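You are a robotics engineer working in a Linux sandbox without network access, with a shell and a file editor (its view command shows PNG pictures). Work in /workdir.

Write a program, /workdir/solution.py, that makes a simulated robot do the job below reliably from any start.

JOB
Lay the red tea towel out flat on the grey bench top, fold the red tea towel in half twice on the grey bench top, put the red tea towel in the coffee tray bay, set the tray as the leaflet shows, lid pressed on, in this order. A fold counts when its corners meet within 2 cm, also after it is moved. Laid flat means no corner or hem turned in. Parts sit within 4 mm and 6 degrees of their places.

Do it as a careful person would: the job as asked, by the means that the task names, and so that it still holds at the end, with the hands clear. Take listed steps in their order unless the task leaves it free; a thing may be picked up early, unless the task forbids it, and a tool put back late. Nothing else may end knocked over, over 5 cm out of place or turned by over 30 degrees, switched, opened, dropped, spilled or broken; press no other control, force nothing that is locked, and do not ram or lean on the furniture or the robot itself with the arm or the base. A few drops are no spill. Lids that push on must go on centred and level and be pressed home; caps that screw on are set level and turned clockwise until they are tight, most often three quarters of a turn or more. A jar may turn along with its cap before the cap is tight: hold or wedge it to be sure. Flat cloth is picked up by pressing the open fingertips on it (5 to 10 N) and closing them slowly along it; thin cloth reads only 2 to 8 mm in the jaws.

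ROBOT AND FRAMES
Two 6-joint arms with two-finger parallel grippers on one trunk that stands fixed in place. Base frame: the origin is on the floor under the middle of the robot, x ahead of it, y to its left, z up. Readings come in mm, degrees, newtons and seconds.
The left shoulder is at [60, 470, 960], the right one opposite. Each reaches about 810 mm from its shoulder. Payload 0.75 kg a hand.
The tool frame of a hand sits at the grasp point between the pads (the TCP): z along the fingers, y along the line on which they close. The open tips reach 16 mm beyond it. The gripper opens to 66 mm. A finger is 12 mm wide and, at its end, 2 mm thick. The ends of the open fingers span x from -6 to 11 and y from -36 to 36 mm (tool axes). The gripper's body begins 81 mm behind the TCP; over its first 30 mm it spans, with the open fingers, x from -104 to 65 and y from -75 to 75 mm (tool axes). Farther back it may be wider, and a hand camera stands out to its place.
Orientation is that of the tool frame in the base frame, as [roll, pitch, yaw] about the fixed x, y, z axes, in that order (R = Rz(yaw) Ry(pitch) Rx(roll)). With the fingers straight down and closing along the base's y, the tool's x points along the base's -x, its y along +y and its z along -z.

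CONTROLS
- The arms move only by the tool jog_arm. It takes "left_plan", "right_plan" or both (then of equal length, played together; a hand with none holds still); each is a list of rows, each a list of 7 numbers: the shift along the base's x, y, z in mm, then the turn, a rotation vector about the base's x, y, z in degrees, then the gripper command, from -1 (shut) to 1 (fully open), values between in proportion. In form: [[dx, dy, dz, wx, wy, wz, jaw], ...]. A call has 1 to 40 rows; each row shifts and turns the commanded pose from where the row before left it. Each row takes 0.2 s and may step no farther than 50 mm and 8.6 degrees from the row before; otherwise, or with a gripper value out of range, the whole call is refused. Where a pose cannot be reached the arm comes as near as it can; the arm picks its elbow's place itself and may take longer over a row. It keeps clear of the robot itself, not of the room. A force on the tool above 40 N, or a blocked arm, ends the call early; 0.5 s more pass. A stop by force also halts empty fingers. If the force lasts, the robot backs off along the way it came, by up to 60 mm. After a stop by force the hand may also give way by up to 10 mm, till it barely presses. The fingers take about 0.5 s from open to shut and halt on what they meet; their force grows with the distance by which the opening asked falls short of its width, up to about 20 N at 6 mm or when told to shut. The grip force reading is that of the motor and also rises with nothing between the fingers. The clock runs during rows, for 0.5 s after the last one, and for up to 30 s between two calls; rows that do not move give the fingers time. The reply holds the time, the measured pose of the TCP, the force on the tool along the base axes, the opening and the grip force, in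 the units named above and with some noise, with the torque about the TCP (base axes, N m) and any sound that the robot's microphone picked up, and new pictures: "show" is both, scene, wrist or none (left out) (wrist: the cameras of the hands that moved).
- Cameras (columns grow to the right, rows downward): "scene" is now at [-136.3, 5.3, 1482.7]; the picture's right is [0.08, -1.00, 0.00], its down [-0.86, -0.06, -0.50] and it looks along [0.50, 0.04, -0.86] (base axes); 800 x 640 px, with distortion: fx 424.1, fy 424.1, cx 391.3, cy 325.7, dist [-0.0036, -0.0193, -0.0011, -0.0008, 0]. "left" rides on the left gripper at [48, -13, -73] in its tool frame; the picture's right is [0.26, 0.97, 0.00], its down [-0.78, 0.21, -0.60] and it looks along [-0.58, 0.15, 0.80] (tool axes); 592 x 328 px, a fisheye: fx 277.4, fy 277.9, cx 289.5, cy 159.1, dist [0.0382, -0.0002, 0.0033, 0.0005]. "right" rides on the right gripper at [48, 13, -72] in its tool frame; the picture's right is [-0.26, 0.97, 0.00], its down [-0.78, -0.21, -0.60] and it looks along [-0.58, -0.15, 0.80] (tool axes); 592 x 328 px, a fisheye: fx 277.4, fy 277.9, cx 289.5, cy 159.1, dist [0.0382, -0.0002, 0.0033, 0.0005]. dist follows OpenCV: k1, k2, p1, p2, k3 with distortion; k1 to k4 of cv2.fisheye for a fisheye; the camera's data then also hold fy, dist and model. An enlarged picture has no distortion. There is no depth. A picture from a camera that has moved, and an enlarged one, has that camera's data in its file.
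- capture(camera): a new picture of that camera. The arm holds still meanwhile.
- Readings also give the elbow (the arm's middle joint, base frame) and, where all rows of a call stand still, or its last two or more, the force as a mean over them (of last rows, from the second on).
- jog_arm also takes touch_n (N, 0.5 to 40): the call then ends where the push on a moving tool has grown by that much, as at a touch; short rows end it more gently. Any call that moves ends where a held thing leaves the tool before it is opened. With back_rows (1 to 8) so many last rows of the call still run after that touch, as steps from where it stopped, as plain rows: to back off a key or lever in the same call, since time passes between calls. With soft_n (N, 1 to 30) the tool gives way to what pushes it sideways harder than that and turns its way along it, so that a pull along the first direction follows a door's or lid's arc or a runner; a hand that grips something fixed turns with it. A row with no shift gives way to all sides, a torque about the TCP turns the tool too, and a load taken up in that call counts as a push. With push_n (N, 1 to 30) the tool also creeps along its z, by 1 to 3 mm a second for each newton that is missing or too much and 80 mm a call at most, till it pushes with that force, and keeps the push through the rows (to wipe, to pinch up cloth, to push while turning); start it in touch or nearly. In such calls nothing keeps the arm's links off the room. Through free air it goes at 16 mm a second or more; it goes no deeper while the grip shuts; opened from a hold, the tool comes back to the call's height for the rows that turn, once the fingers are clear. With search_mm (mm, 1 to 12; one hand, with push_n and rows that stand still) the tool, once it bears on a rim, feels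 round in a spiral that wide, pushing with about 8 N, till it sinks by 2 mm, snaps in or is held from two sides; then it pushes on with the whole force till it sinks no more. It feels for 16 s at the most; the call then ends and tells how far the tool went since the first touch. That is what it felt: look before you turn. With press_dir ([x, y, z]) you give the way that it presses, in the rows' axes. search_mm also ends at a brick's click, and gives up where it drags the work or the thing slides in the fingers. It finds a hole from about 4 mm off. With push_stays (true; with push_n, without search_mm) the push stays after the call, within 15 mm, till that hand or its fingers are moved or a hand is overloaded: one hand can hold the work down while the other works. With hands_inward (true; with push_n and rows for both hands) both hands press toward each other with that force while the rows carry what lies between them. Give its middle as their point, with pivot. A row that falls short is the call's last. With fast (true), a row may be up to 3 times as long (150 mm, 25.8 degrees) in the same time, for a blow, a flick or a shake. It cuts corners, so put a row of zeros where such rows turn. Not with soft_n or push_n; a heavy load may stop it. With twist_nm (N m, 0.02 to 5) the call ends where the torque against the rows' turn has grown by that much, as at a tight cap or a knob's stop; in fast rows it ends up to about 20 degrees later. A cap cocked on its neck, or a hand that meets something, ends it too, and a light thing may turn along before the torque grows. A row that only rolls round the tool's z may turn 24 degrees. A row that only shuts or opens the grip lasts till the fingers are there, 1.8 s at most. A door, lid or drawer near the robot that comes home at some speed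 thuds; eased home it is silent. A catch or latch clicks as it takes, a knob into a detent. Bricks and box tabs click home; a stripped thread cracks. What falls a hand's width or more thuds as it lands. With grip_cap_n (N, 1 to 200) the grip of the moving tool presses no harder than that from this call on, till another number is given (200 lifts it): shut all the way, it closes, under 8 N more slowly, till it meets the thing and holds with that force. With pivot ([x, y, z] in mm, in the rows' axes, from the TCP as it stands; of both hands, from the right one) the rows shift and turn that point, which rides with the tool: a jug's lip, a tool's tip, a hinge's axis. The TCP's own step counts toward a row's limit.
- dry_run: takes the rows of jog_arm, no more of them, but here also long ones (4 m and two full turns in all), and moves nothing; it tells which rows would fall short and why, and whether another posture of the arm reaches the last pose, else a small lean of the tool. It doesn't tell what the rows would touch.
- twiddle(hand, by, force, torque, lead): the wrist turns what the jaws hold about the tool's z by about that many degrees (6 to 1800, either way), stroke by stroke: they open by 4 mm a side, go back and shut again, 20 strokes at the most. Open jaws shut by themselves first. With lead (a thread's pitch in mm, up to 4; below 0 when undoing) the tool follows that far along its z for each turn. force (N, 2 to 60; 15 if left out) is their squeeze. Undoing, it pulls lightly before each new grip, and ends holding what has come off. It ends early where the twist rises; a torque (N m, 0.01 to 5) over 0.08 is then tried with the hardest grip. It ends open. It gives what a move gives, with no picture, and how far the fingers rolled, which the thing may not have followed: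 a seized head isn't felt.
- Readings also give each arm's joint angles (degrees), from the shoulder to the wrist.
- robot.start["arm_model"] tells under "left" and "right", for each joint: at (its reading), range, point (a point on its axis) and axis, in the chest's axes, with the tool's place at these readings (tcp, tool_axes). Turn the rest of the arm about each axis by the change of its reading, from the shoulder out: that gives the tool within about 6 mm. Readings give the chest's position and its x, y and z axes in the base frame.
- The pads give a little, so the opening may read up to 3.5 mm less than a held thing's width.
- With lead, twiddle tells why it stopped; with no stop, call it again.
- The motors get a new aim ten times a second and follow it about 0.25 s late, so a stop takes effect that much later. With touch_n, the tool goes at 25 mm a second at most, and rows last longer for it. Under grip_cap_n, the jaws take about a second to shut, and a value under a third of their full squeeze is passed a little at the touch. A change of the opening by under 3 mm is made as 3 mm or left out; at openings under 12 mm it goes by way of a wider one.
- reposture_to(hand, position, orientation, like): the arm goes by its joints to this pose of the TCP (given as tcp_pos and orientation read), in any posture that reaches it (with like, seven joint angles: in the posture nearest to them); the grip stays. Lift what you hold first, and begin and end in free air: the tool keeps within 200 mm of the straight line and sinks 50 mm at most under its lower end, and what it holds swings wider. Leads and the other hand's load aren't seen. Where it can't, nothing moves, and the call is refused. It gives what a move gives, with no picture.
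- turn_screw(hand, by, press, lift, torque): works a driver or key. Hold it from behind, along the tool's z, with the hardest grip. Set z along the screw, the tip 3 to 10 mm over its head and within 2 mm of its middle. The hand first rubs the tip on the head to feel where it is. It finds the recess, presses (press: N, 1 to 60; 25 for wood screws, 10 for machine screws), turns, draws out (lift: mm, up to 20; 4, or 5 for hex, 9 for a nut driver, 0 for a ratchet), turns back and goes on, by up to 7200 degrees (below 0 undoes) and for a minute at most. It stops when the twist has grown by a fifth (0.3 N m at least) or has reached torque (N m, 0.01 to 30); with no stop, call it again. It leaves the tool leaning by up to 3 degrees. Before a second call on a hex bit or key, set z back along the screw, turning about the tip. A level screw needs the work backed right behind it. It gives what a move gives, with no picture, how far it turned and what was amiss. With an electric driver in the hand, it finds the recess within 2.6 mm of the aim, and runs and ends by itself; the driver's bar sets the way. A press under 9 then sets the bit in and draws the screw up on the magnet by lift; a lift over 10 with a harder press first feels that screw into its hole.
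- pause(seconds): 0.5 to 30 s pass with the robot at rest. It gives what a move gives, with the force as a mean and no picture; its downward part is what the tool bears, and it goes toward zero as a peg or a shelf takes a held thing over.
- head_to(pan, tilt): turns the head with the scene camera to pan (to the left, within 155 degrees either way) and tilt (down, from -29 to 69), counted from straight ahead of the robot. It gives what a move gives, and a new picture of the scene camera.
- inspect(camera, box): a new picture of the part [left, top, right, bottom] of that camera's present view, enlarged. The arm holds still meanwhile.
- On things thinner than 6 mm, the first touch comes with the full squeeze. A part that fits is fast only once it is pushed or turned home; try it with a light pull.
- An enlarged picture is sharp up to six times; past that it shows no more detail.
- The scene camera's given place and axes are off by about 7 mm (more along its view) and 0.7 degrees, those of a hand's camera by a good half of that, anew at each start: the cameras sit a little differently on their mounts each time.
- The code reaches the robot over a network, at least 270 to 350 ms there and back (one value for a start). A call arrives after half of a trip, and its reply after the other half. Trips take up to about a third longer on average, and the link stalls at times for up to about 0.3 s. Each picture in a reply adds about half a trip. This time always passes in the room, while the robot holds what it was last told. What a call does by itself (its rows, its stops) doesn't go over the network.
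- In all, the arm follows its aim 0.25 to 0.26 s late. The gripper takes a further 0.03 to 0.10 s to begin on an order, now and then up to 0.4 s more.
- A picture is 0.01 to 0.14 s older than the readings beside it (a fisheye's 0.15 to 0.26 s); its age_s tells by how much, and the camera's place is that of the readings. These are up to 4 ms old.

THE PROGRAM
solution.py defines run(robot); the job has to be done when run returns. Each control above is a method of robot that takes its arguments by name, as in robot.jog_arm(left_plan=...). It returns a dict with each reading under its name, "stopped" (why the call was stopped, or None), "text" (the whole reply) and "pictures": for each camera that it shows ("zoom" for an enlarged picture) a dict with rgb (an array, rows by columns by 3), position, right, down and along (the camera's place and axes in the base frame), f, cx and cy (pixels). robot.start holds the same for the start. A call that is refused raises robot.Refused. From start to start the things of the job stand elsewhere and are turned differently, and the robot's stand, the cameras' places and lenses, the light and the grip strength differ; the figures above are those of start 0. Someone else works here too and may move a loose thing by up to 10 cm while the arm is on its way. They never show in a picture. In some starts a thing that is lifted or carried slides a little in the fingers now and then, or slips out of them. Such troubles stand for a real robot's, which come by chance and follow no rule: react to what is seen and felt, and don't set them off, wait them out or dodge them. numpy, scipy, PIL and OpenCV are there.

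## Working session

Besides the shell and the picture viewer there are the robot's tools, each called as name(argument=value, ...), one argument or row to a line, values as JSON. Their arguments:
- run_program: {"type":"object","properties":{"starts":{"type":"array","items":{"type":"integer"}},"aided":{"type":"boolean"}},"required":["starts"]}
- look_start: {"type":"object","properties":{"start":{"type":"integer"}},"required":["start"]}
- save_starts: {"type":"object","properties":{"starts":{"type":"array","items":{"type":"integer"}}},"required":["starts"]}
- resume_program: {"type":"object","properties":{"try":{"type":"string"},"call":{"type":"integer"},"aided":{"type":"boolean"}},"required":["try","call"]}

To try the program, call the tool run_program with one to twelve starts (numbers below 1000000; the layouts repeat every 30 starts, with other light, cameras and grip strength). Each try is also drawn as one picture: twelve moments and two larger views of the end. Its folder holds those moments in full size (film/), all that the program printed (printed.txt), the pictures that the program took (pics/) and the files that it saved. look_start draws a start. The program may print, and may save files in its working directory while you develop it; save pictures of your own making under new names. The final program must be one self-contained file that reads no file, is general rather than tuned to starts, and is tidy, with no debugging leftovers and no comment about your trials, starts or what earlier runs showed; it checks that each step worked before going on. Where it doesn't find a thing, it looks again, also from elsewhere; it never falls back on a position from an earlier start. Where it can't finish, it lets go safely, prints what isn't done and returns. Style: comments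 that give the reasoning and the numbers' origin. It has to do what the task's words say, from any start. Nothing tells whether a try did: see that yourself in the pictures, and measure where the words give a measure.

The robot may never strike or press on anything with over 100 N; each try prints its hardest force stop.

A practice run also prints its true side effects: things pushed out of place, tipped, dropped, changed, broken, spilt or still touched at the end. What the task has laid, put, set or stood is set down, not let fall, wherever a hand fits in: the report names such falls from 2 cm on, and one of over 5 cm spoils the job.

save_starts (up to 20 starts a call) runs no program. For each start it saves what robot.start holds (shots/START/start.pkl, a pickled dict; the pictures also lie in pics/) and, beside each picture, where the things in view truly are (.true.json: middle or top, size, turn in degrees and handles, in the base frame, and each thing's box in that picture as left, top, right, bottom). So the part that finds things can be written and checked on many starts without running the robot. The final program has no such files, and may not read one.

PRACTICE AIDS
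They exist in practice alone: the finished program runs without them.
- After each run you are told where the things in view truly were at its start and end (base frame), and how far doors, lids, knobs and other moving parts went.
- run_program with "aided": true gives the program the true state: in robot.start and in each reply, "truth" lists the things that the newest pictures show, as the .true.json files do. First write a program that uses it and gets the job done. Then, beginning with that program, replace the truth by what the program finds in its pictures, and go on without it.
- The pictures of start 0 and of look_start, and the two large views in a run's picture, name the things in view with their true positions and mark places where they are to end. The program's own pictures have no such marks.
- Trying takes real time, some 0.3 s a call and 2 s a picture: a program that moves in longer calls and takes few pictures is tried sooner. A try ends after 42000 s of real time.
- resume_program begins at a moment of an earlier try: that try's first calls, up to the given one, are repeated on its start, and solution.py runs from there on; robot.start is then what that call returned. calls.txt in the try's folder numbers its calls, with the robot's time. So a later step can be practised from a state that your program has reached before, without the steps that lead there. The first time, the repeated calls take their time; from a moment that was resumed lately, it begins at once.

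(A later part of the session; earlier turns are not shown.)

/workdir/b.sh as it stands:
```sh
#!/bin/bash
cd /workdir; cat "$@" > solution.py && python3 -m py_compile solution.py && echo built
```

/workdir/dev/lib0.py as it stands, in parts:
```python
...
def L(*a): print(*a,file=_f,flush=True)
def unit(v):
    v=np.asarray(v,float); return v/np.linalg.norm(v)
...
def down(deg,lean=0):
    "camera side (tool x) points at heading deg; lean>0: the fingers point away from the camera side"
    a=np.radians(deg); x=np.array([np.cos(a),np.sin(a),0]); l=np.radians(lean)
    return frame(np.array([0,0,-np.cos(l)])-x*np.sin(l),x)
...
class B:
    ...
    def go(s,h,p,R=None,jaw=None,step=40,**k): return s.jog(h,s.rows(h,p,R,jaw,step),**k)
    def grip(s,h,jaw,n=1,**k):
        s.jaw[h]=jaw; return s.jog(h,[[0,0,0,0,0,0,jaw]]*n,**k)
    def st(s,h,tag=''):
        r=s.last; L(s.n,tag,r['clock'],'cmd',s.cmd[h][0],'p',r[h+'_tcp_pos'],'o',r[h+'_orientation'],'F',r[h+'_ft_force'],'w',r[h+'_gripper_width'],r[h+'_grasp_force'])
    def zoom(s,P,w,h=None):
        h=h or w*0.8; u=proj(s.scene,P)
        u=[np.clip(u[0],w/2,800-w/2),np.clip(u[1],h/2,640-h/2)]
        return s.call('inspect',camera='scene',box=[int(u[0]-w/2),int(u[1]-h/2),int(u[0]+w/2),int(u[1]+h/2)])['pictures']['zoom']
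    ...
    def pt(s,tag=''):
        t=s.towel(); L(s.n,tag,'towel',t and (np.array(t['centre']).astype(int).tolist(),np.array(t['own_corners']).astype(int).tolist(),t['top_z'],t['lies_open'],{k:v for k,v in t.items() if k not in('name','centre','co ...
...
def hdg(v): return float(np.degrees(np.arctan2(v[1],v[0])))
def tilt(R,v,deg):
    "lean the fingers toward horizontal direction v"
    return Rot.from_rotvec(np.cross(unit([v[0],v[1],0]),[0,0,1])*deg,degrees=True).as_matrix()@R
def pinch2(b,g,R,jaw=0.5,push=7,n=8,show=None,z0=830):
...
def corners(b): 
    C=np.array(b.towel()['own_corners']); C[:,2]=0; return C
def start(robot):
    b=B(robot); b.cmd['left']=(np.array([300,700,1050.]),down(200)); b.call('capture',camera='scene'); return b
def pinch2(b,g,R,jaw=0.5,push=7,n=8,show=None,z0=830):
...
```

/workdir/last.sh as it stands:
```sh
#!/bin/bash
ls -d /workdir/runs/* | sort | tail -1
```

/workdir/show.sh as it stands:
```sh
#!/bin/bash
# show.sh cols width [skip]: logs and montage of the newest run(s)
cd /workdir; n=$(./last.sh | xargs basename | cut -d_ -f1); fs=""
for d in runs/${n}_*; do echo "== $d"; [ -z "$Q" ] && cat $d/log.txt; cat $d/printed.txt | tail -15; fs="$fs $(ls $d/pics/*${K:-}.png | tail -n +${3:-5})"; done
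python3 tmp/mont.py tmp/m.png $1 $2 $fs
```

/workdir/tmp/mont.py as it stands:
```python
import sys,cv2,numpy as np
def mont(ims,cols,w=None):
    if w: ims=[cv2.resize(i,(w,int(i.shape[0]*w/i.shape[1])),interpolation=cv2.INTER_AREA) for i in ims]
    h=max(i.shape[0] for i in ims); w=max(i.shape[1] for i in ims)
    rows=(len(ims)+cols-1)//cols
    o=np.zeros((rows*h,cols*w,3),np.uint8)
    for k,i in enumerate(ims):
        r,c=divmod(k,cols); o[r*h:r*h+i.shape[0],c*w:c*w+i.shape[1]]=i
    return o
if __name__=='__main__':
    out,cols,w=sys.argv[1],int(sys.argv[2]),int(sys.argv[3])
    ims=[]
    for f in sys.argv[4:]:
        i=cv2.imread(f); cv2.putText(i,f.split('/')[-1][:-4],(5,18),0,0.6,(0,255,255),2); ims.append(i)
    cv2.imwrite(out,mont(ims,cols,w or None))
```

View /workdir/start0/pics/000_scene.png

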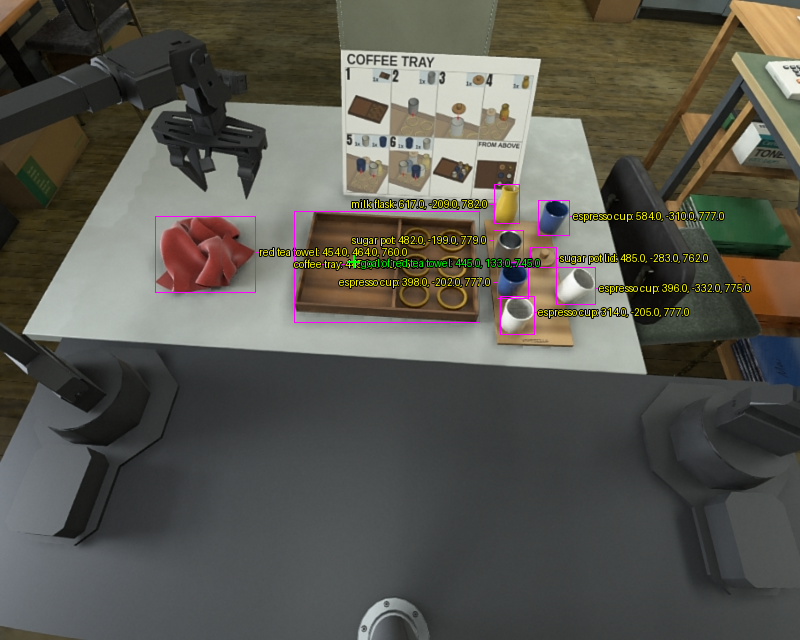

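```bash
cd /workdir && cat dev/e.py && ls runs/015_start2 runs/015_start2/pics runs/015_start2/film && cat runs/015_start2/log.txt && Q=1 ./show.sh 3 520 1
```

```text
def run(robot):
    b=start(robot); h='left'
    C=corners(b); g=C[2]+[-30,27,0]; R=down(135)
    pinch2(b,g,R,jaw=0.15,show='wrist',push=5)
    p=g+[0,20,810]; b.go(h,p,step=15); b.pt('lift'); b.zoom([520,420,740],200)
    p=g+[-10,72,770]; b.go(h,p,step=15); b.pt('out'); b.st(h)
    b.grip(h,0.0); b.go(h,b.cmd[h][0]+[10,20,25],step=10); park(b); b.zoom([450,380,740],300); b.pt()
    b.grip('left',1)
runs/015_start2:
calls.txt
film
film.png
log.txt
pics
printed.txt
solution.py

runs/015_start2/film:
00_113s.png
01_120s.png
02_120s.png
03_127s.png
04_134s.png
05_142s.png
06_142s.png
07_144s.png
08_155s.png
09_166s.png
10_166s.png
11_168s.png

runs/015_start2/pics:
097_scene.json
097_scene.png
100_left.json
100_left.png
101_left.json
101_left.png
104_zoom.json
104_zoom.png
110_zoom.json
110_zoom.png
3 down 149.4 cmd [586.1 452.1 765.2] p [594.1, 435.3, 758.3] o [-179.6, -0.6, 134.5] F [5.7, -1.4, 6.6] w 37.8 0.1
4 pressed 151.4 cmd [586.1 452.1 758.4] p [594.2, 435.4, 758.4] o [-179.6, -0.6, 134.5] F [0.1, -1.1, 7.1] w 37.8 0.0
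5 pinch 155.4 cmd [586.1 452.1 758.1] p [595.1, 438.7, 758.1] o [-179.8, -0.3, 134.7] F [0.0, -0.5, 6.5] w 2.4 27.1
6 lift towel ([438, 363, 745], [[257, 206, 741], [645, 275, 743], [612, 431, 777], [245, 393, 743]], 785.0, 0.76, {})
8 out towel ([443, 378, 743], [[271, 208, 741], [654, 295, 743], [610, 483, 758], [252, 389, 743]], 765.0, 0.78, {})
8  159.6 cmd [580. 513. 770.] p [587.0, 499.8, 766.7] o [-179.3, -0.8, 134.8] F [1.5, -0.6, 0.5] w 2.4 27.5
12  towel ([443, 378, 743], [[271, 208, 741], [654, 295, 743], [622, 484, 756], [252, 389, 743]], 762.0, 0.78, {})
== runs/015_start2
```

View /workdir/tmp/m.png

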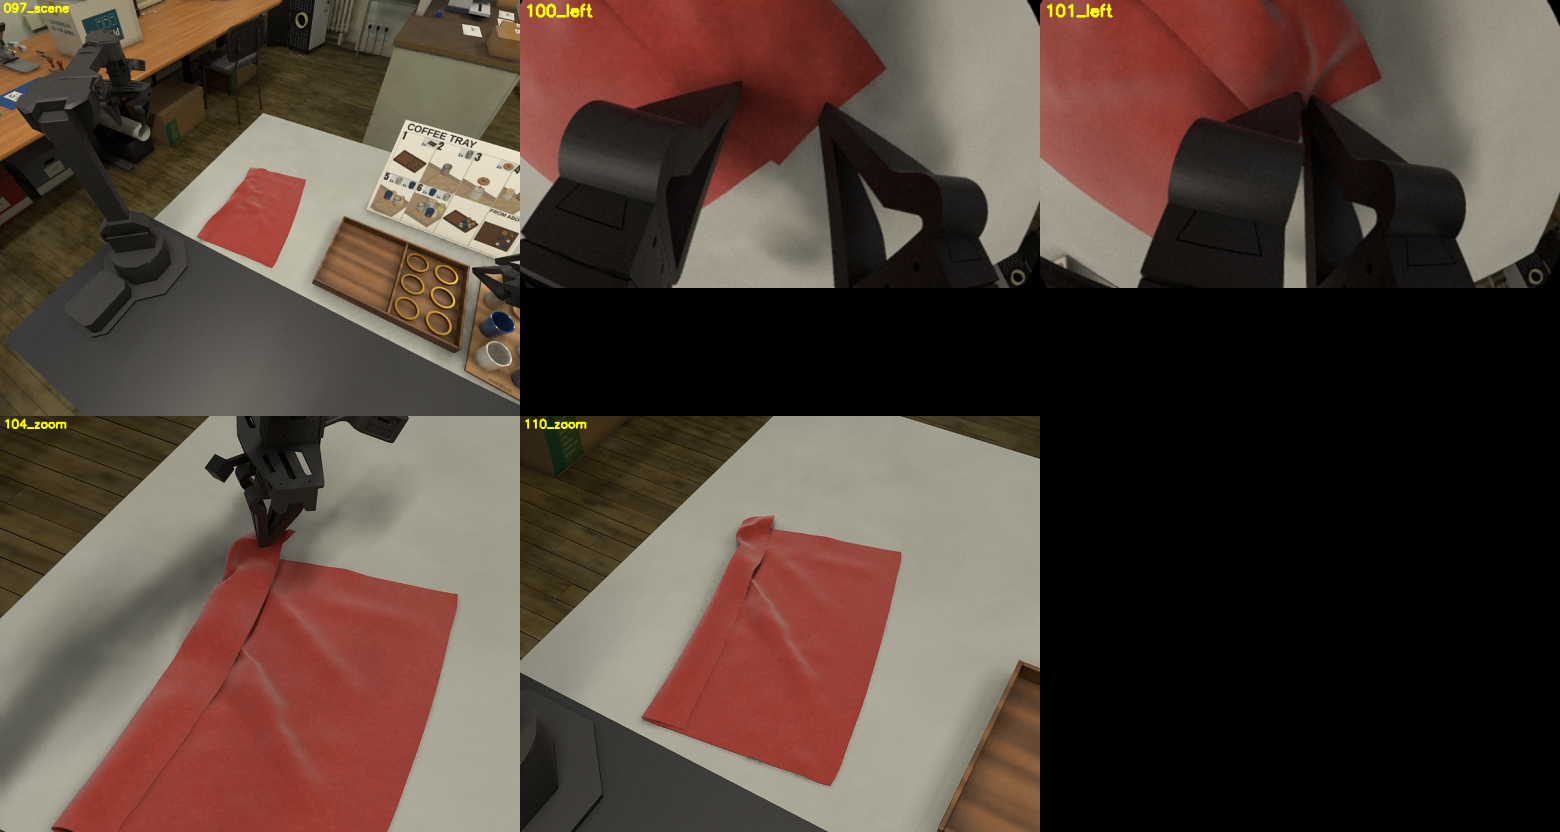

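```bash
cd /workdir && cat runs/012_start2/log.txt runs/014_start2/log.txt; sed -n '/^def run/,$p' runs/012_start2/solution.py; sed -n '/^def run/,$p' runs/014_start2/solution.py; sed -n '/^def run/,$p' runs/011_start2/solution.py; ls runs/012_start2/pics runs/014_start2/pics runs/011_start2/pics | grep png | tr '\n' ' '
```

```text
2  88.1 cmd [ 744.4  339.1 1060. ] p [742.9, 336.6, 1041.2] o [139.6, -23.6, 53.9] F [-11.9, 2.6, -2.6] w 1.4 27.5
2  88.1 cmd [ 427.6   22.4 1060. ] p [427.8, 17.5, 1044.3] o [179.9, 53.4, -127.2] F [-4.7, -5.2, -1.3] w 1.8 26.7
2  towel ([591, 174, 944], [[438, 9, 1053], [648, 214, 803], [742, 341, 1047], [546, 113, 803]], 1053.0, 0.27, {})
3  94.7 cmd [581.8 501.8 775. ] p [581.3, 494.1, 762.1] o [-178.7, 1.5, 44.8] F [8.7, -0.4, -2.8] w 1.4 26.8
3  94.7 cmd [265. 185. 790.] p [277.1, 165.1, 779.7] o [-179.9, 53.2, -108.9] F [-3.5, -6.9, 3.0] w 1.8 27.0
3  towel ([485, 278, 748], [[291, 161, 789], [636, 241, 743], [585, 495, 773], [546, 126, 743]], 789.0, 0.49, {})
7 rel towel ([483, 279, 746], [[259, 173, 750], [636, 242, 743], [585, 495, 774], [546, 127, 743]], 778.0, 0.51, {})
9 drag towel ([497, 311, 745], [[272, 199, 752], [647, 268, 743], [618, 527, 772], [558, 156, 743]], 776.0, 0.53, {})
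13  towel ([497, 310, 744], [[272, 199, 752], [648, 268, 743], [609, 535, 743], [558, 157, 743]], 773.0, 0.54, {})
3 down 121.0 cmd [533.7 190.  755.1] p [536.9, 181.3, 758.0] o [-179.8, -0.9, 127.0] F [4.7, -4.0, 8.6] w 42.7 0.1
4 pressed 123.0 cmd [533.7 190.  757.9] p [537.0, 181.2, 757.9] o [-179.9, -0.7, 127.0] F [3.5, -3.2, 10.2] w 42.7 0.0
5 pinch 127.0 cmd [533.7 190.  757.9] p [538.4, 181.3, 757.9] o [-179.9, -0.3, 126.9] F [-4.6, 2.8, 7.0] w 2.1 26.9
6 over 134.5 cmd [257.9 464.6 775. ] p [263.5, 456.6, 775.8] o [178.7, 9.6, 126.7] F [0.0, -0.7, 2.4] w 2.1 27.0
6  towel ([434, 361, 743], [[254, 203, 741], [645, 267, 743], [620, 414, 742], [281, 436, 784]], 784.0, 0.79, {})
12  towel ([434, 360, 743], [[255, 203, 741], [645, 267, 743], [620, 414, 742], [232, 427, 746]], 763.0, 0.8, {})
def run(robot):
    b=B(robot)
    b.cmd={'left':(np.array([400,345,1120.]),down(120,20)),'right':(np.array([400,-90,1120.]),radial('right',[400,-90,1120],30))}
    b.call('head_to',pan=30,tilt=50)
    u=unit([1,1,0]); n=unit([1,-1,0]); A=np.array([265,185,0.]); sep=448
    def st(off,z,zr=None):
        pr=A+n*off+[0,0,zr or z]; pl=A+u*sep+n*off+[0,0,z]
        return [(pl,aim('left',pl,45)),(pr,radial('right',pr,35))]
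    two(b,[st(230,1060)]); b.st('left'); b.st('right'); b.pt()
    two(b,[st(230,985),st(200,950),st(110,870),st(30,800),st(0,775,790)],step=15); b.st('left'); b.st('right'); b.pt()
    b.zoom([450,350,740],330)
    b.grip('right',0.6); p=b.cmd['right'][0]; b.go('right',p-b.cmd['right'][1][:,2]*60,step=15); p=[280,-200,1050]; b.go('right',p,radial('right',p,45)); b.pt('rel')
    b.zoom([450,350,740],330)
    p=b.cmd['left'][0]+u*45; p[2]=765; b.go('left',p,aim('left',p,45),step=10); b.pt('drag')
    b.grip('left',0.4); b.go('left',p+u*25+[0,0,10],step=10); park(b)
    b.zoom([450,350,740],300); b.pt()
    b.grip('left',1)
def run(robot):
    b=start(robot); h='left'
    C=corners(b); A,Cc,D=C[0],C[2],C[3]; u=unit(Cc-A); d=unit(unit(A-D)+unit(Cc-D))
    g=D+d*34; R=aim(h,[*g[:2],760],hdg(d)%360)
    pinch2(b,g,R,jaw=0.3,show='wrist')
    m=A+u*((g-A)@u); g1=m+(m-g)*1.0
    R1=tilt(down(hdg(d)),m-g1,10)
    arc(b,g,g1,R,R1,150,z1=775); b.st(h,'over'); b.pt(); b.call('capture',camera=h)
    b.zoom([450,380,740],300)
    b.grip(h,0.2); b.go(h,b.cmd[h][0]+unit(m-g)*30+[0,0,15],step=10); park(b); b.zoom([450,380,740],300); b.pt()
    b.grip('left',1)
def run(robot):
    b=B(robot); h='left'
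    b.call('head_to',pan=10,tilt=45)
    p=[300,-450,1100]; post(b,'right',p,radial('right',p,45))
    bay=np.array([x for x in robot.start['truth'] if x['name']=='coffee tray bay'][0]['top'])
    t=b.towel(); m=np.array(t['centre']); C=np.array(t['own_corners'])
    c=C[np.argmax(np.linalg.norm((C-m)[:,:2],axis=1))]; d=unit((m-c)*[1,1,0])
    hd=np.degrees(np.arctan2(-d[1],-d[0]))
    if abs(hd)<60: hd+=180
    g=c+d*38
    b.pinch(h,g,hd,jaw=0.5,push=8)
    b.go(h,[g[0],g[1],950],step=25); 
    p=[400,350,1300]; b.go(h,p,radial(h,p,25),step=25)
    H=[380,0,1400]; b.go(h,H,radial(h,H,5),step=25)
    airgrab(b,'right')
    pl=[420,130,1330]; pr=[380,-130,1130]
    both(b,[(pl,radial('left',pl,5))],[(pr,radial('right',pr,-10))]); q(b,'right')
    b.grip('left',1); p=[330,300,1330]; b.go('left',p,radial('left',p,5)); b.pt('released')
    post(b,'right',H,radial('right',H,5)); b.st('right','hold')
    airgrab(b,'left')
    pl=[400,230,1080]; pr=[400,-90,1200]
    both(b,[(pl,radial('left',pl,0))],[(pr,radial('right',pr,20))]); b.st('left'); b.st('right'); q(b,'left')
    pl=[400,290,1120]; pr=[400,-90,1120]
    both(b,[(pl,radial('left',pl,60))],[(pr,radial('right',pr,30))]);  b.st('left'); b.st('right'); q(b,'left'); b.pt('380'); b.zoom([400,100,1050],420)
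    for y in (320,345):
        b.go('left',[400,y,1120],down(120,20),step=10); b.zoom([400,100,1050],420); b.pt(y); b.st('left'); b.st('right')
000_left.png 000_right.png 000_scene.png 001_scene.png 021_right.png 032_right.png 047_left.png 053_zoom.png 055_zoom.png 057_zoom.png 058_scene.png 062_zoom.png 067_zoom.png 073_zoom.png 079_scene.png 083_left.png 084_left.png 087_left.png 088_zoom.png 093_zoom.png 
```

```bash
cd /workdir && python3 tmp/mont.py tmp/m.png 3 560 runs/012_start2/pics/062_zoom.png runs/012_start2/pics/067_zoom.png runs/012_start2/pics/073_zoom.png runs/014_start2/pics/084_left.png runs/014_start2/pics/088_zoom.png runs/014_start2/pics/093_zoom.png; sed -n '/^def airgrab/,/^def run/p' runs/011_start2/solution.py
```

```text
def airgrab(b,g):
    b.call('pause',seconds=1.5)
    for k in range(3):
        c=lowest(b); R=radial(g,c,0); b.pt('hang')
        b.grip(g,1)
        if k==0: post(b,g,c-R[:,2]*90-[0,0,30],R)
        b.go(g,c+R[:,2]*4-[0,0,25],R,step=25); exact(b,g,c+R[:,2]*4+[0,0,24],step=10,n=1); b.st(g,'at'); b.pt()
        b.call('capture',camera=g)
        b.grip(g,-1); b.st(g,'shut'); b.pt()
        if b.last[g+'_gripper_width']>0.8: return
        b.grip(g,1); b.go(g,c-R[:,2]*60-[0,0,30]); b.call('pause',seconds=1.5)
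def run(robot):
```

View /workdir/tmp/m.png

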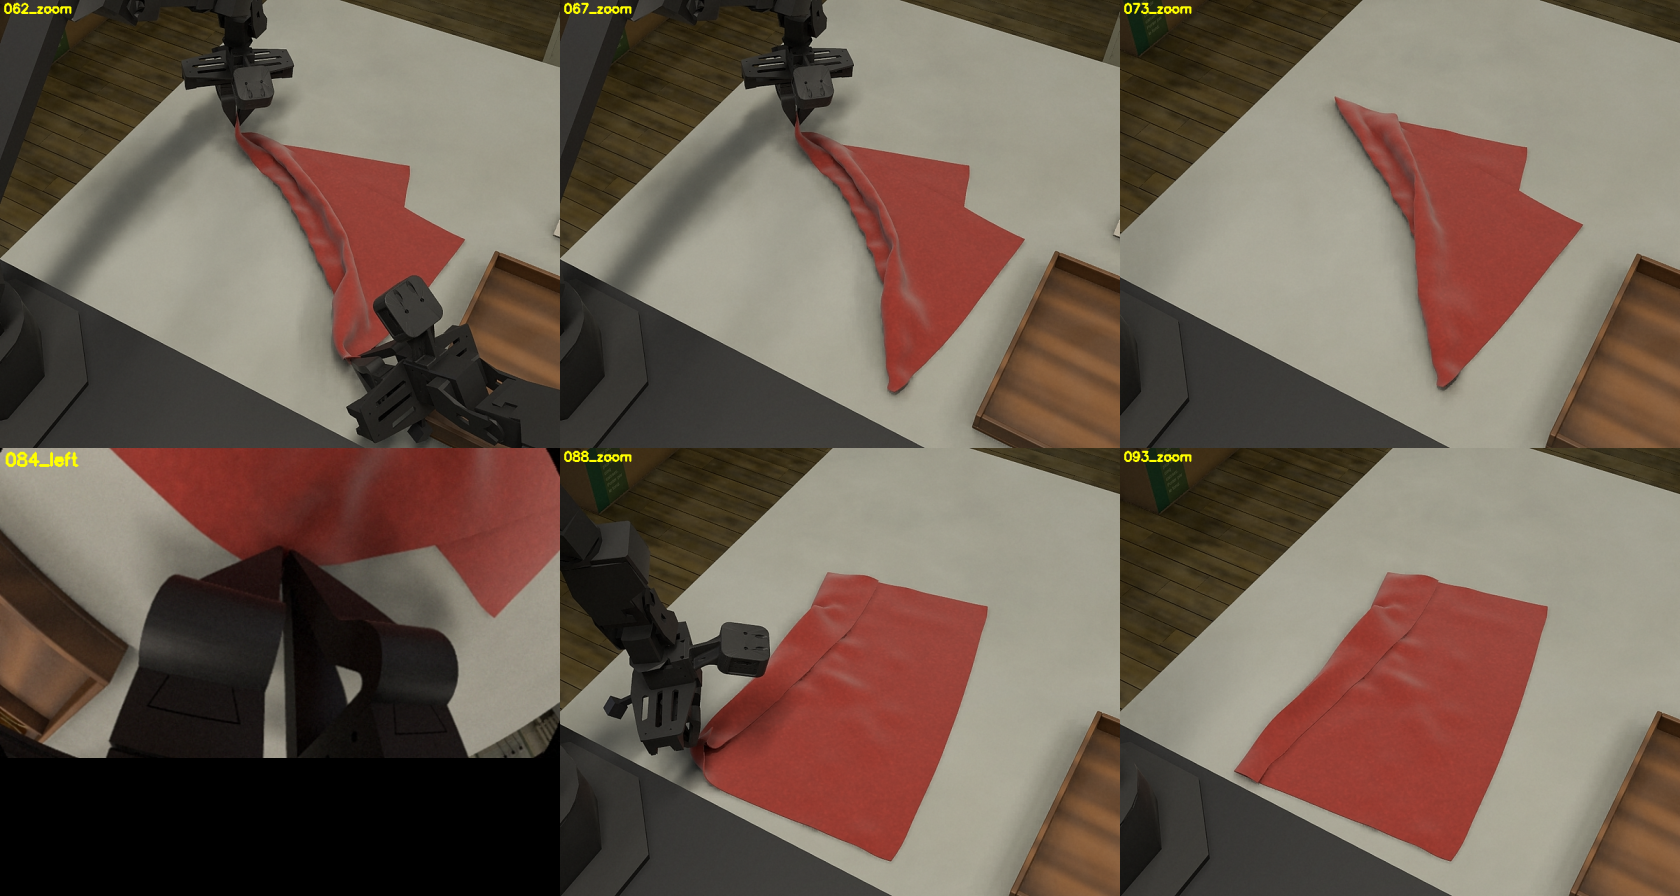

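```bash
cd /workdir && tail -n 18 runs/012_start2/calls.txt | cut -c1-150; cat > dev/e.py <<'E'
def tip(b,c,d,inner,W,lean=0,push=6,n=8,show=None,side=1):
    "pinch with the jaws closing along d (pointing into the cloth); inner finger 'inner' mm from the tip c"
    g=c+d*(inner-W/2); hd=(hdg(d)+90*side)%360
    R=tilt(down(hd),d,lean); jaw=W/33-1
    pinch2(b,g,R,jaw=jaw,push=push,n=n,show=show)
    return g,R
def run(robot):
    b=start(robot); h='left'
    for inner,W in ((38,30),(36,46),(25,46),(45,60)):
        C=corners(b); c=C[1]; d=unit(unit(C[0]-c)+unit(C[2]-c))
        L('---',inner,W,c,d)
        g,R=tip(b,c,d,inner,W,show='wrist')
        b.go(h,g+d*10+[0,0,815],step=15); b.st(h,'lift'); b.pt(); b.zoom([g[0],g[1],780],130)
        b.go(h,g-d*12+[0,0,762],step=15); b.grip(h,0.2); b.go(h,g-d*15+[0,0,860],step=15); b.zoom([g[0],g[1],780],130); b.pt()
    b.grip('left',1)
E
./b.sh dev/lib0.py dev/e.py
```

```text
41 78.5 s inspect
42 80.5 s jog_arm
43 80.9 s inspect
44 82.5 s jog_arm
45 84.0 s head_to
46 88.1 s jog_arm
47 94.7 s jog_arm
48 95.0 s inspect
49 96.6 s jog_arm
50 98.3 s jog_arm
51 101.9 s jog_arm
52 102.2 s inspect
53 104.3 s jog_arm
54 105.5 s jog_arm
55 107.0 s jog_arm
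56 112.4 s jog_arm
57 112.8 s inspect
58 114.2 s jog_arm
built
```

resume_program(
  try="runs/014_start2",
  call=71,
  aided=true,
)

```text
start 2: the program ran to its end; ended at 216 s after 42 calls; force stops 0; side effects: none; picture: runs/016_start2/film.png
truly, at the start (base frame, mm): red tea towel middle [332.0, 327.0, 761.0], its own corners [[353.0, 397.0, 743.0], [428.0, 305.0, 763.0], [341.0, 194.0, 741.0], [248.0, 415.0, 741.0]], 26% lying open; grey bench top top [575.0, 10.0, 740.0], turned -90.0 degrees; coffee tray bay top [395.0, -17.0, 745.0], turned -90.0 degrees; espresso cup middle [280.0, -345.0, 777.0], turned -94.0 degrees; espresso cup middle [364.0, -351.0, 777.0], turned -94.0 degrees; espresso cup middle [275.0, -429.0, 777.0], turned -94.0 degrees; espresso cup middle [345.0, -438.0, 777.0], turned 4.0 degrees; sugar pot middle [448.0, -356.0, 779.0], turned -94.0 degrees; milk flask middle [535.0, -395.0, 786.0], turned 73.0 degrees; sugar pot lid middle [455.0, -427.0, 762.0], turned 178.0 degrees; coffee tray middle [395.0, -100.0, 755.0], turned -90.0 degrees; crockery board middle [397.0, -395.0, 744.0], turned -94.0 degrees; leaflet middle [705.0, -180.0, 873.0], turned -90.0 degrees
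truly, at the end (base frame, mm): red tea towel middle [470.0, 342.0, 742.0], its own corners [[292.0, 185.0, 741.0], [682.0, 237.0, 743.0], [653.0, 384.0, 743.0], [262.0, 406.0, 744.0]], 81% lying open; grey bench top top [575.0, 10.0, 740.0], turned -90.0 degrees; coffee tray bay top [395.0, -16.0, 745.0], turned -90.0 degrees; espresso cup middle [280.0, -345.0, 777.0], turned -94.0 degrees; espresso cup middle [364.0, -351.0, 777.0], turned -94.0 degrees; espresso cup middle [275.0, -429.0, 777.0], turned -94.0 degrees; espresso cup middle [345.0, -438.0, 777.0], turned 4.0 degrees; sugar pot middle [448.0, -356.0, 779.0], turned -94.0 degrees; milk flask middle [535.0, -395.0, 786.0], turned 73.0 degrees; sugar pot lid middle [455.0, -427.0, 762.0], turned 178.0 degrees; coffee tray middle [395.0, -100.0, 755.0], turned -90.0 degrees; crockery board middle [397.0, -395.0, 744.0], turned -94.0 degrees
```

```bash
cd /workdir && ./show.sh 4 440 2 | grep -v ' down \| pressed '
```

```text
== runs/016_start2
--- 38 30 [645. 267.   0.] [-0.8  0.6  0. ]
5 pinch 155.1 cmd [625.3 283.5 757.3] p [626.9, 277.8, 757.3] o [-179.3, 0.1, -126.4] F [6.1, -2.4, 12.6] w 0.0 19.2
6 lift 156.9 cmd [618.1 286.2 815. ] p [611.8, 283.1, 785.7] o [177.8, -0.9, -126.4] F [12.5, -4.5, -3.3] w 0.0 19.4
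6  towel ([434, 360, 743], [[255, 203, 741], [640, 267, 743], [620, 414, 742], [232, 427, 746]], 763.0, 0.79, {})
11  towel ([434, 360, 743], [[255, 203, 741], [640, 267, 743], [620, 414, 742], [232, 427, 746]], 763.0, 0.79, {})
--- 36 46 [640. 267.   0.] [-0.8  0.6  0. ]
15 pinch 172.2 cmd [637.  270.9 759.7] p [626.3, 276.6, 759.7] o [-179.6, 0.0, -126.9] F [-22.3, 8.3, 7.0] w 0.0 19.1
16 lift 174.0 cmd [621.5 280.7 815. ] p [602.8, 284.7, 785.7] o [178.0, -0.8, -126.9] F [11.9, -4.2, -1.5] w 0.0 19.2
16  towel ([434, 360, 743], [[256, 203, 741], [642, 265, 743], [622, 412, 742], [232, 426, 745]], 763.0, 0.79, {})
21  towel ([435, 360, 742], [[256, 203, 741], [646, 264, 743], [622, 412, 742], [232, 426, 745]], 763.0, 0.8, {})
--- 25 46 [646. 264.   0.] [-0.8  0.6  0. ]
25 pinch 188.8 cmd [655.8 260.9 762.4] p [627.1, 271.6, 762.4] o [-179.0, 0.2, -126.6] F [-11.3, 3.3, 4.5] w 0.0 21.0
26 lift 190.6 cmd [636.3 271.  815. ] p [602.0, 280.7, 791.1] o [178.9, -0.5, -126.6] F [11.5, -4.6, -2.4] w 0.0 21.3
26  towel ([435, 360, 743], [[256, 203, 741], [644, 264, 743], [622, 412, 742], [232, 426, 745]], 763.0, 0.8, {})
31  towel ([447, 355, 742], [[269, 197, 741], [661, 251, 743], [631, 400, 743], [240, 419, 744]], 761.0, 0.81, {})
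--- 45 60 [661. 251.   0.] [-0.8  0.6  0. ]
35 pinch 205.9 cmd [680.  248.7 757.8] p [628.3, 267.6, 757.8] o [-178.3, 0.4, -126.1] F [0.5, -0.1, 5.8] w 0.0 21.4
36 lift 208.0 cmd [640.6 265.5 815. ] p [582.1, 284.1, 791.4] o [179.2, -0.4, -126.1] F [10.5, -3.1, -2.4] w 0.0 21.4
36  towel ([451, 353, 742], [[274, 194, 741], [659, 250, 743], [635, 398, 743], [243, 416, 744]], 761.0, 0.8, {})
41  towel ([470, 342, 742], [[292, 185, 741], [682, 237, 743], [653, 384, 743], [262, 406, 744]], 760.0, 0.81, {})
```

View /workdir/tmp/m.png

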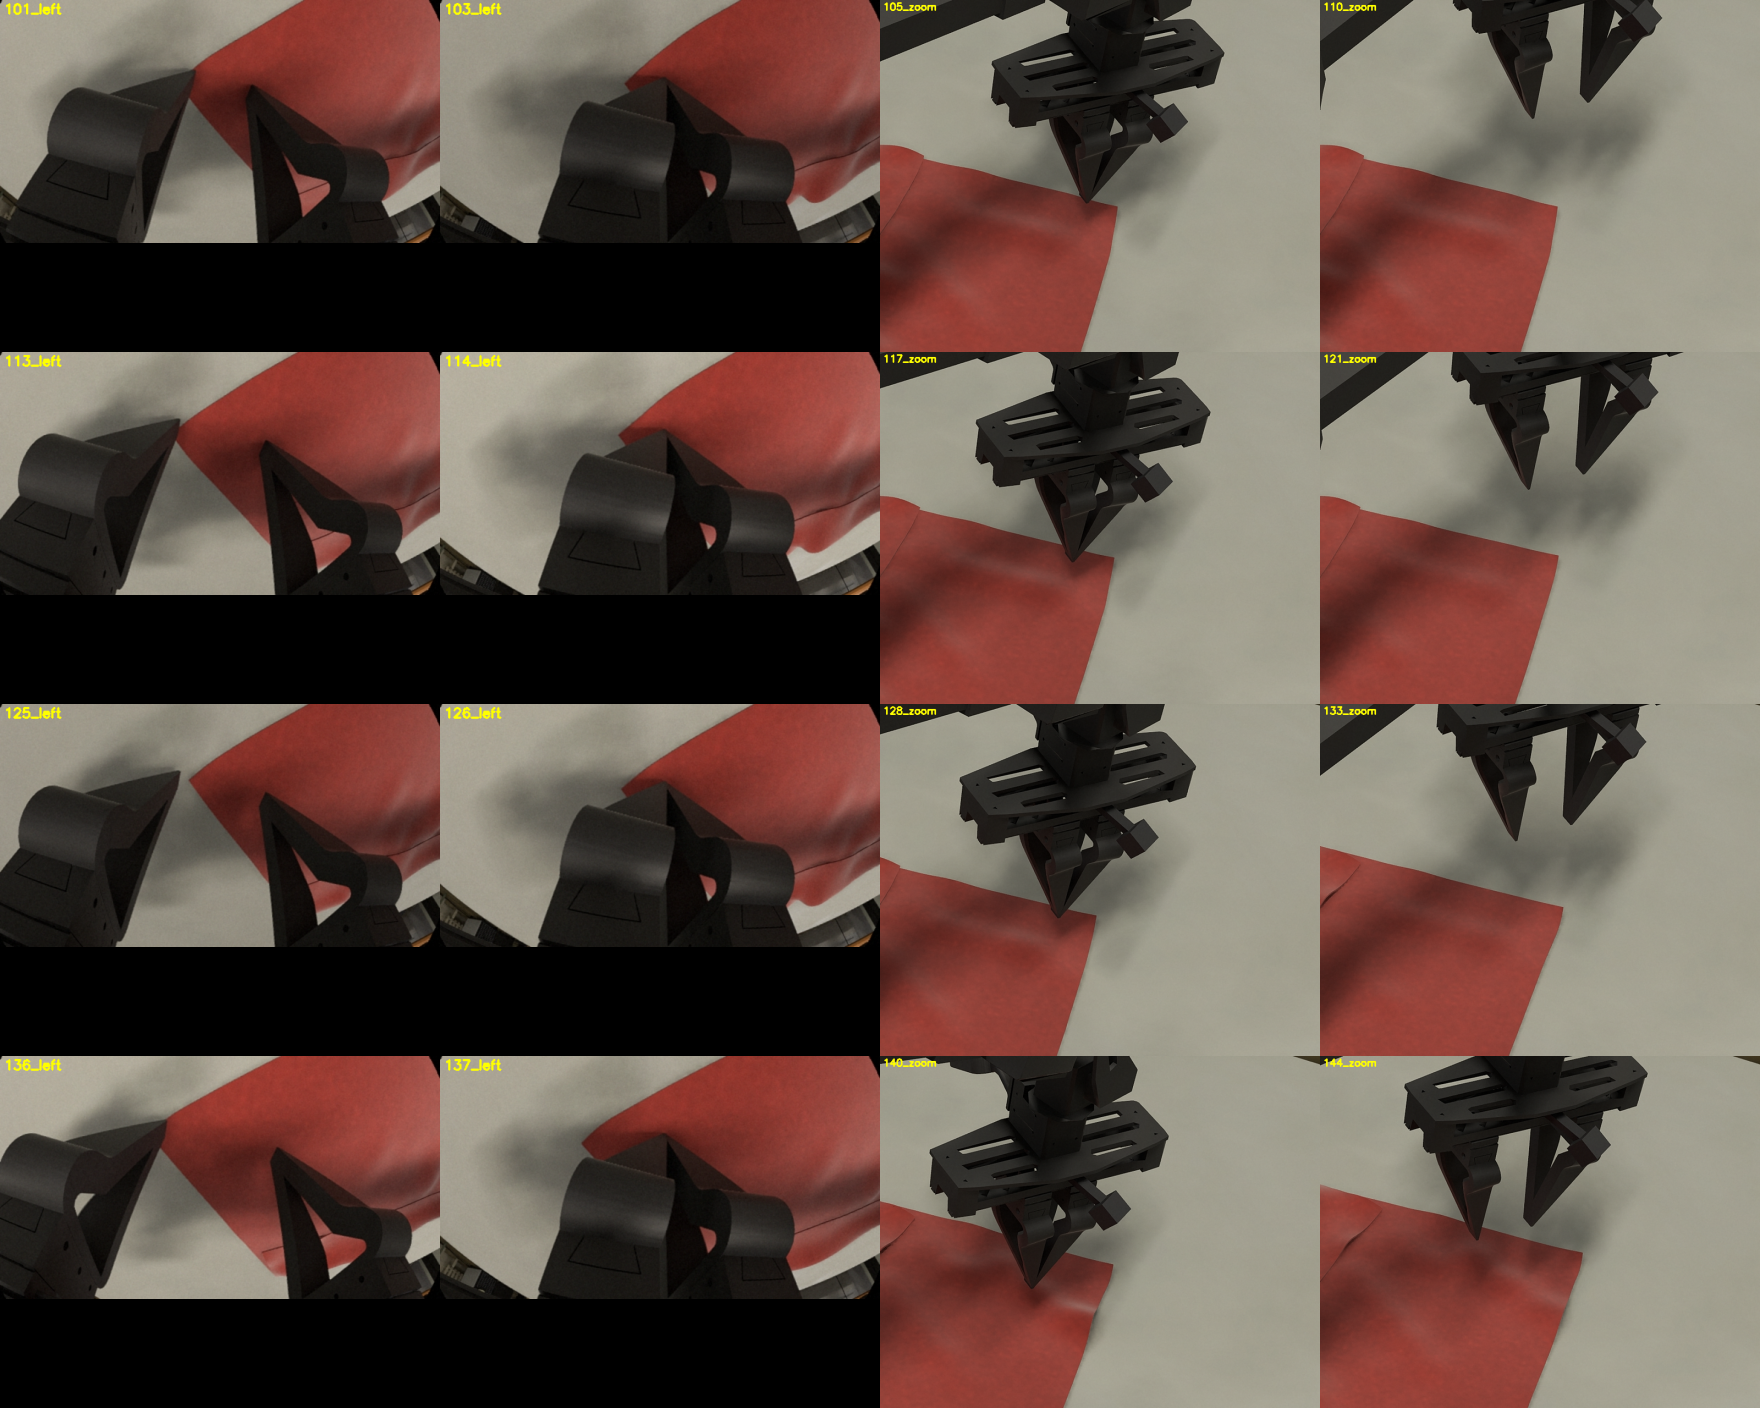

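```bash
cd /workdir
cat > dev/e.py <<'E'
def tip(b,c,d,inner,W,lean=0,push=7,n=8,show=None,side=1):
    "pinch with the jaws closing along d (pointing into the cloth); inner finger 'inner' mm from the tip c"
    g=c+d*(inner-W/2); hd=(hdg(d)+90*side)%360
    R=tilt(down(hd),d,lean); jaw=W/33-1
    pinch2(b,g,R,jaw=jaw,push=push,n=n,show=show)
    return g,R
def run(robot):
    b=start(robot); h='left'
    r=robot.dry_run(left_plan=[[900,0,0,0,0,0,1]]); L(r['text'][:600]); L({k:v for k,v in r.items() if k not in('text','truth','pictures')})
    for t,inner,W,lean in ((.55,38,30,0),(.4,36,46,0),(.55,25,46,0),(.4,30,46,15),(.55,30,46,-15),(.4,60,50,0)):
        C=corners(b); c=C[0]*(1-t)+C[1]*t; e=unit(C[1]-C[0]); d=np.array([-e[1],e[0],0])
        L('---',inner,W,lean,c)
        g,R=tip(b,c,d,inner,W,lean,show='wrist')
        b.go(h,g+d*10+[0,0,815],step=15); b.st(h,'lift'); b.zoom([g[0],g[1],770],110)
        b.go(h,g-d*12+[0,0,762],step=15); b.grip(h,0.2); b.go(h,g-d*15+[0,0,860],step=15); b.pt()
    b.grip('left',1)
E
./b.sh dev/lib0.py dev/e.py
```

```text
built
```

resume_program(
  try="runs/014_start2",
  call=71,
  aided=true,
)

```text
start 2: the program ran to its end; ended at 265 s after 57 calls; force stops 0; side effects: none; picture: runs/017_start2/film.png
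truly, at the start (base frame, mm): red tea towel middle [332.0, 327.0, 761.0], its own corners [[353.0, 397.0, 743.0], [428.0, 305.0, 763.0], [341.0, 194.0, 741.0], [248.0, 415.0, 741.0]], 26% lying open; grey bench top top [575.0, 10.0, 740.0], turned -90.0 degrees; coffee tray bay top [395.0, -17.0, 745.0], turned -90.0 degrees; espresso cup middle [280.0, -345.0, 777.0], turned -94.0 degrees; espresso cup middle [364.0, -351.0, 777.0], turned -94.0 degrees; espresso cup middle [275.0, -429.0, 777.0], turned -94.0 degrees; espresso cup middle [345.0, -438.0, 777.0], turned 4.0 degrees; sugar pot middle [448.0, -356.0, 779.0], turned -94.0 degrees; milk flask middle [535.0, -395.0, 786.0], turned 73.0 degrees; sugar pot lid middle [455.0, -427.0, 762.0], turned 178.0 degrees; coffee tray middle [395.0, -100.0, 755.0], turned -90.0 degrees; crockery board middle [397.0, -395.0, 744.0], turned -94.0 degrees; leaflet middle [705.0, -180.0, 873.0], turned -90.0 degrees
truly, at the end (base frame, mm): red tea towel middle [438.0, 313.0, 743.0], its own corners [[272.0, 150.0, 741.0], [638.0, 223.0, 743.0], [622.0, 376.0, 743.0], [237.0, 372.0, 746.0]], 76% lying open; grey bench top top [575.0, 10.0, 740.0], turned -90.0 degrees; coffee tray bay top [395.0, -16.0, 745.0], turned -90.0 degrees; espresso cup middle [280.0, -345.0, 777.0], turned -94.0 degrees; espresso cup middle [364.0, -351.0, 777.0], turned -94.0 degrees; espresso cup middle [275.0, -429.0, 777.0], turned -94.0 degrees; espresso cup middle [345.0, -438.0, 777.0], turned 4.0 degrees; sugar pot middle [448.0, -356.0, 779.0], turned -94.0 degrees; milk flask middle [535.0, -395.0, 786.0], turned 73.0 degrees; sugar pot lid middle [455.0, -427.0, 762.0], turned 178.0 degrees; coffee tray middle [395.0, -100.0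, 755.0], turned -90.0 degrees; crockery board middle [397.0, -395.0, 744.0], turned -94.0 degrees
```

```bash
cd /workdir && ./show.sh 6 300 2 | grep -v ' down '
```

```text
== runs/017_start2
left hand would fall short: row 1 (row 1: the arm is stretched; short by 663.0 mm and 0.0 degrees; no clear posture reaches the last pose from here)
{'stopped': None, 'left hand would fall short': 'row 1 (row 1: the arm is stretched; short by 663.0 mm and 0.0 degrees; no clear posture reaches the last pose from here)'}
--- 38 30 0 [469.5 238.2   0. ]
4 pressed 152.2 cmd [459.1 272.2 757.9] p [468.3, 254.4, 757.9] o [-180.0, -0.2, -171.2] F [1.8, -3.2, 10.1] w 30.1 0.4
5 pinch 160.2 cmd [459.1 272.2 757.7] p [468.3, 254.6, 757.7] o [-179.9, -0.3, -171.1] F [-0.9, -1.2, 9.1] w 0.3 2.2
6 lift 162.0 cmd [464.2 270.8 815. ] p [464.7, 261.2, 794.8] o [178.4, -2.4, -170.7] F [0.1, 1.0, -3.8] w 0.0 0.2
10  towel ([436, 350, 743], [[256, 198, 741], [645, 251, 743], [623, 399, 742], [235, 421, 745]], 763.0, 0.79, {})
--- 36 46 0 [411.6 219.2   0. ]
13 pressed 172.7 cmd [400.6 242.6 756.9] p [410.9, 227.6, 756.9] o [179.9, -0.2, -172.4] F [1.5, -1.0, 8.9] w 45.8 0.0
14 pinch 181.2 cmd [400.6 242.6 757.2] p [411.6, 232.3, 757.2] o [179.7, -0.5, -172.1] F [1.4, -0.4, 9.3] w 6.6 7.2
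15 lift 182.9 cmd [408.5 242.  815. ] p [410.1, 234.5, 798.7] o [178.4, -2.0, -172.4] F [0.2, -0.5, -3.3] w 2.1 26.5
19  towel ([437, 335, 743], [[268, 173, 741], [640, 243, 743], [621, 394, 742], [236, 397, 746]], 760.0, 0.76, {})
--- 25 46 0 [472.6 211.5   0. ]
22 pressed 193.8 cmd [464.  224.6 756.9] p [473.8, 208.4, 756.9] o [180.0, -0.2, -169.6] F [2.6, -3.2, 9.6] w 46.2 0.1
23 pinch 201.7 cmd [464.  224.6 757.8] p [474.3, 210.9, 757.8] o [179.8, -0.4, -169.5] F [-2.5, -0.6, 8.9] w 6.6 12.3
   STOP stopped in row 4 (left hand): the held thing left the tool; the commanded pose is now the 
24 lift 204.0 cmd [467.9 223.8 793.3] p [471.8, 215.1, 792.7] o [178.4, -2.3, -169.4] F [2.0, -1.5, 0.7] w 0.0 21.2
28  towel ([436, 333, 743], [[267, 174, 741], [639, 239, 743], [622, 391, 742], [236, 397, 746]], 760.0, 0.77, {})
--- 30 46 15 [415.8 200.    0. ]
31 pressed 214.6 cmd [408.6 212.8 764.5] p [415.1, 202.8, 761.6] o [164.1, -1.3, -170.1] F [2.7, -3.7, 9.8] w 45.5 0.1
32 pinch 218.2 cmd [408.3 214.6 757.9] p [413.4, 206.8, 755.6] o [163.6, -1.5, -170.3] F [-2.9, 2.2, 8.5] w 2.1 27.3
33 lift 220.0 cmd [412.9 216.7 815. ] p [412.3, 212.6, 794.7] o [162.2, -2.7, -169.8] F [-0.1, -0.4, -3.2] w 2.1 26.9
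37  towel ([438, 320, 743], [[275, 154, 741], [638, 235, 743], [620, 387, 742], [237, 376, 747]], 762.0, 0.75, {})
--- 30 46 -15 [474.7 198.6   0. ]
40 pressed 231.6 cmd [467.5 212.3 759.6] p [477.5, 199.0, 763.7] o [-165.3, -0.6, -168.1] F [4.4, -3.4, 9.0] w 45.5 0.0
41 pinch 234.6 cmd [467.7 211.4 756.3] p [475.3, 205.2, 758.4] o [-165.9, -1.3, -167.7] F [-2.6, 2.3, 7.9] w 0.0 18.9
42 lift 236.4 cmd [470.9 215.1 815. ] p [468.2, 211.0, 796.2] o [-167.6, -3.3, -168.1] F [-1.2, -0.2, -3.6] w 0.0 19.5
46  towel ([437, 316, 743], [[274, 154, 741], [637, 222, 743], [621, 376, 743], [237, 376, 747]], 759.0, 0.76, {})
--- 60 50 0 [419.2 181.2   0. ]
49 pressed 247.4 cmd [405.7 219.6 758.7] p [415.1, 214.5, 758.7] o [179.0, -1.5, -169.4] F [1.8, -0.1, 9.2] w 49.3 0.1
50 pinch 255.6 cmd [405.7 219.6 757.5] p [415.3, 212.1, 757.5] o [179.2, -1.1, -169.6] F [-0.5, 0.6, 8.2] w 0.0 8.3
51 lift 257.4 cmd [410.9 225.4 815. ] p [410.5, 222.3, 797.3] o [177.5, -2.8, -169.4] F [-0.5, -0.6, -2.9] w 0.0 8.3
55  towel ([438, 313, 743], [[272, 150, 741], [638, 223, 743], [622, 376, 743], [237, 372, 746]], 760.0, 0.76, {})
```

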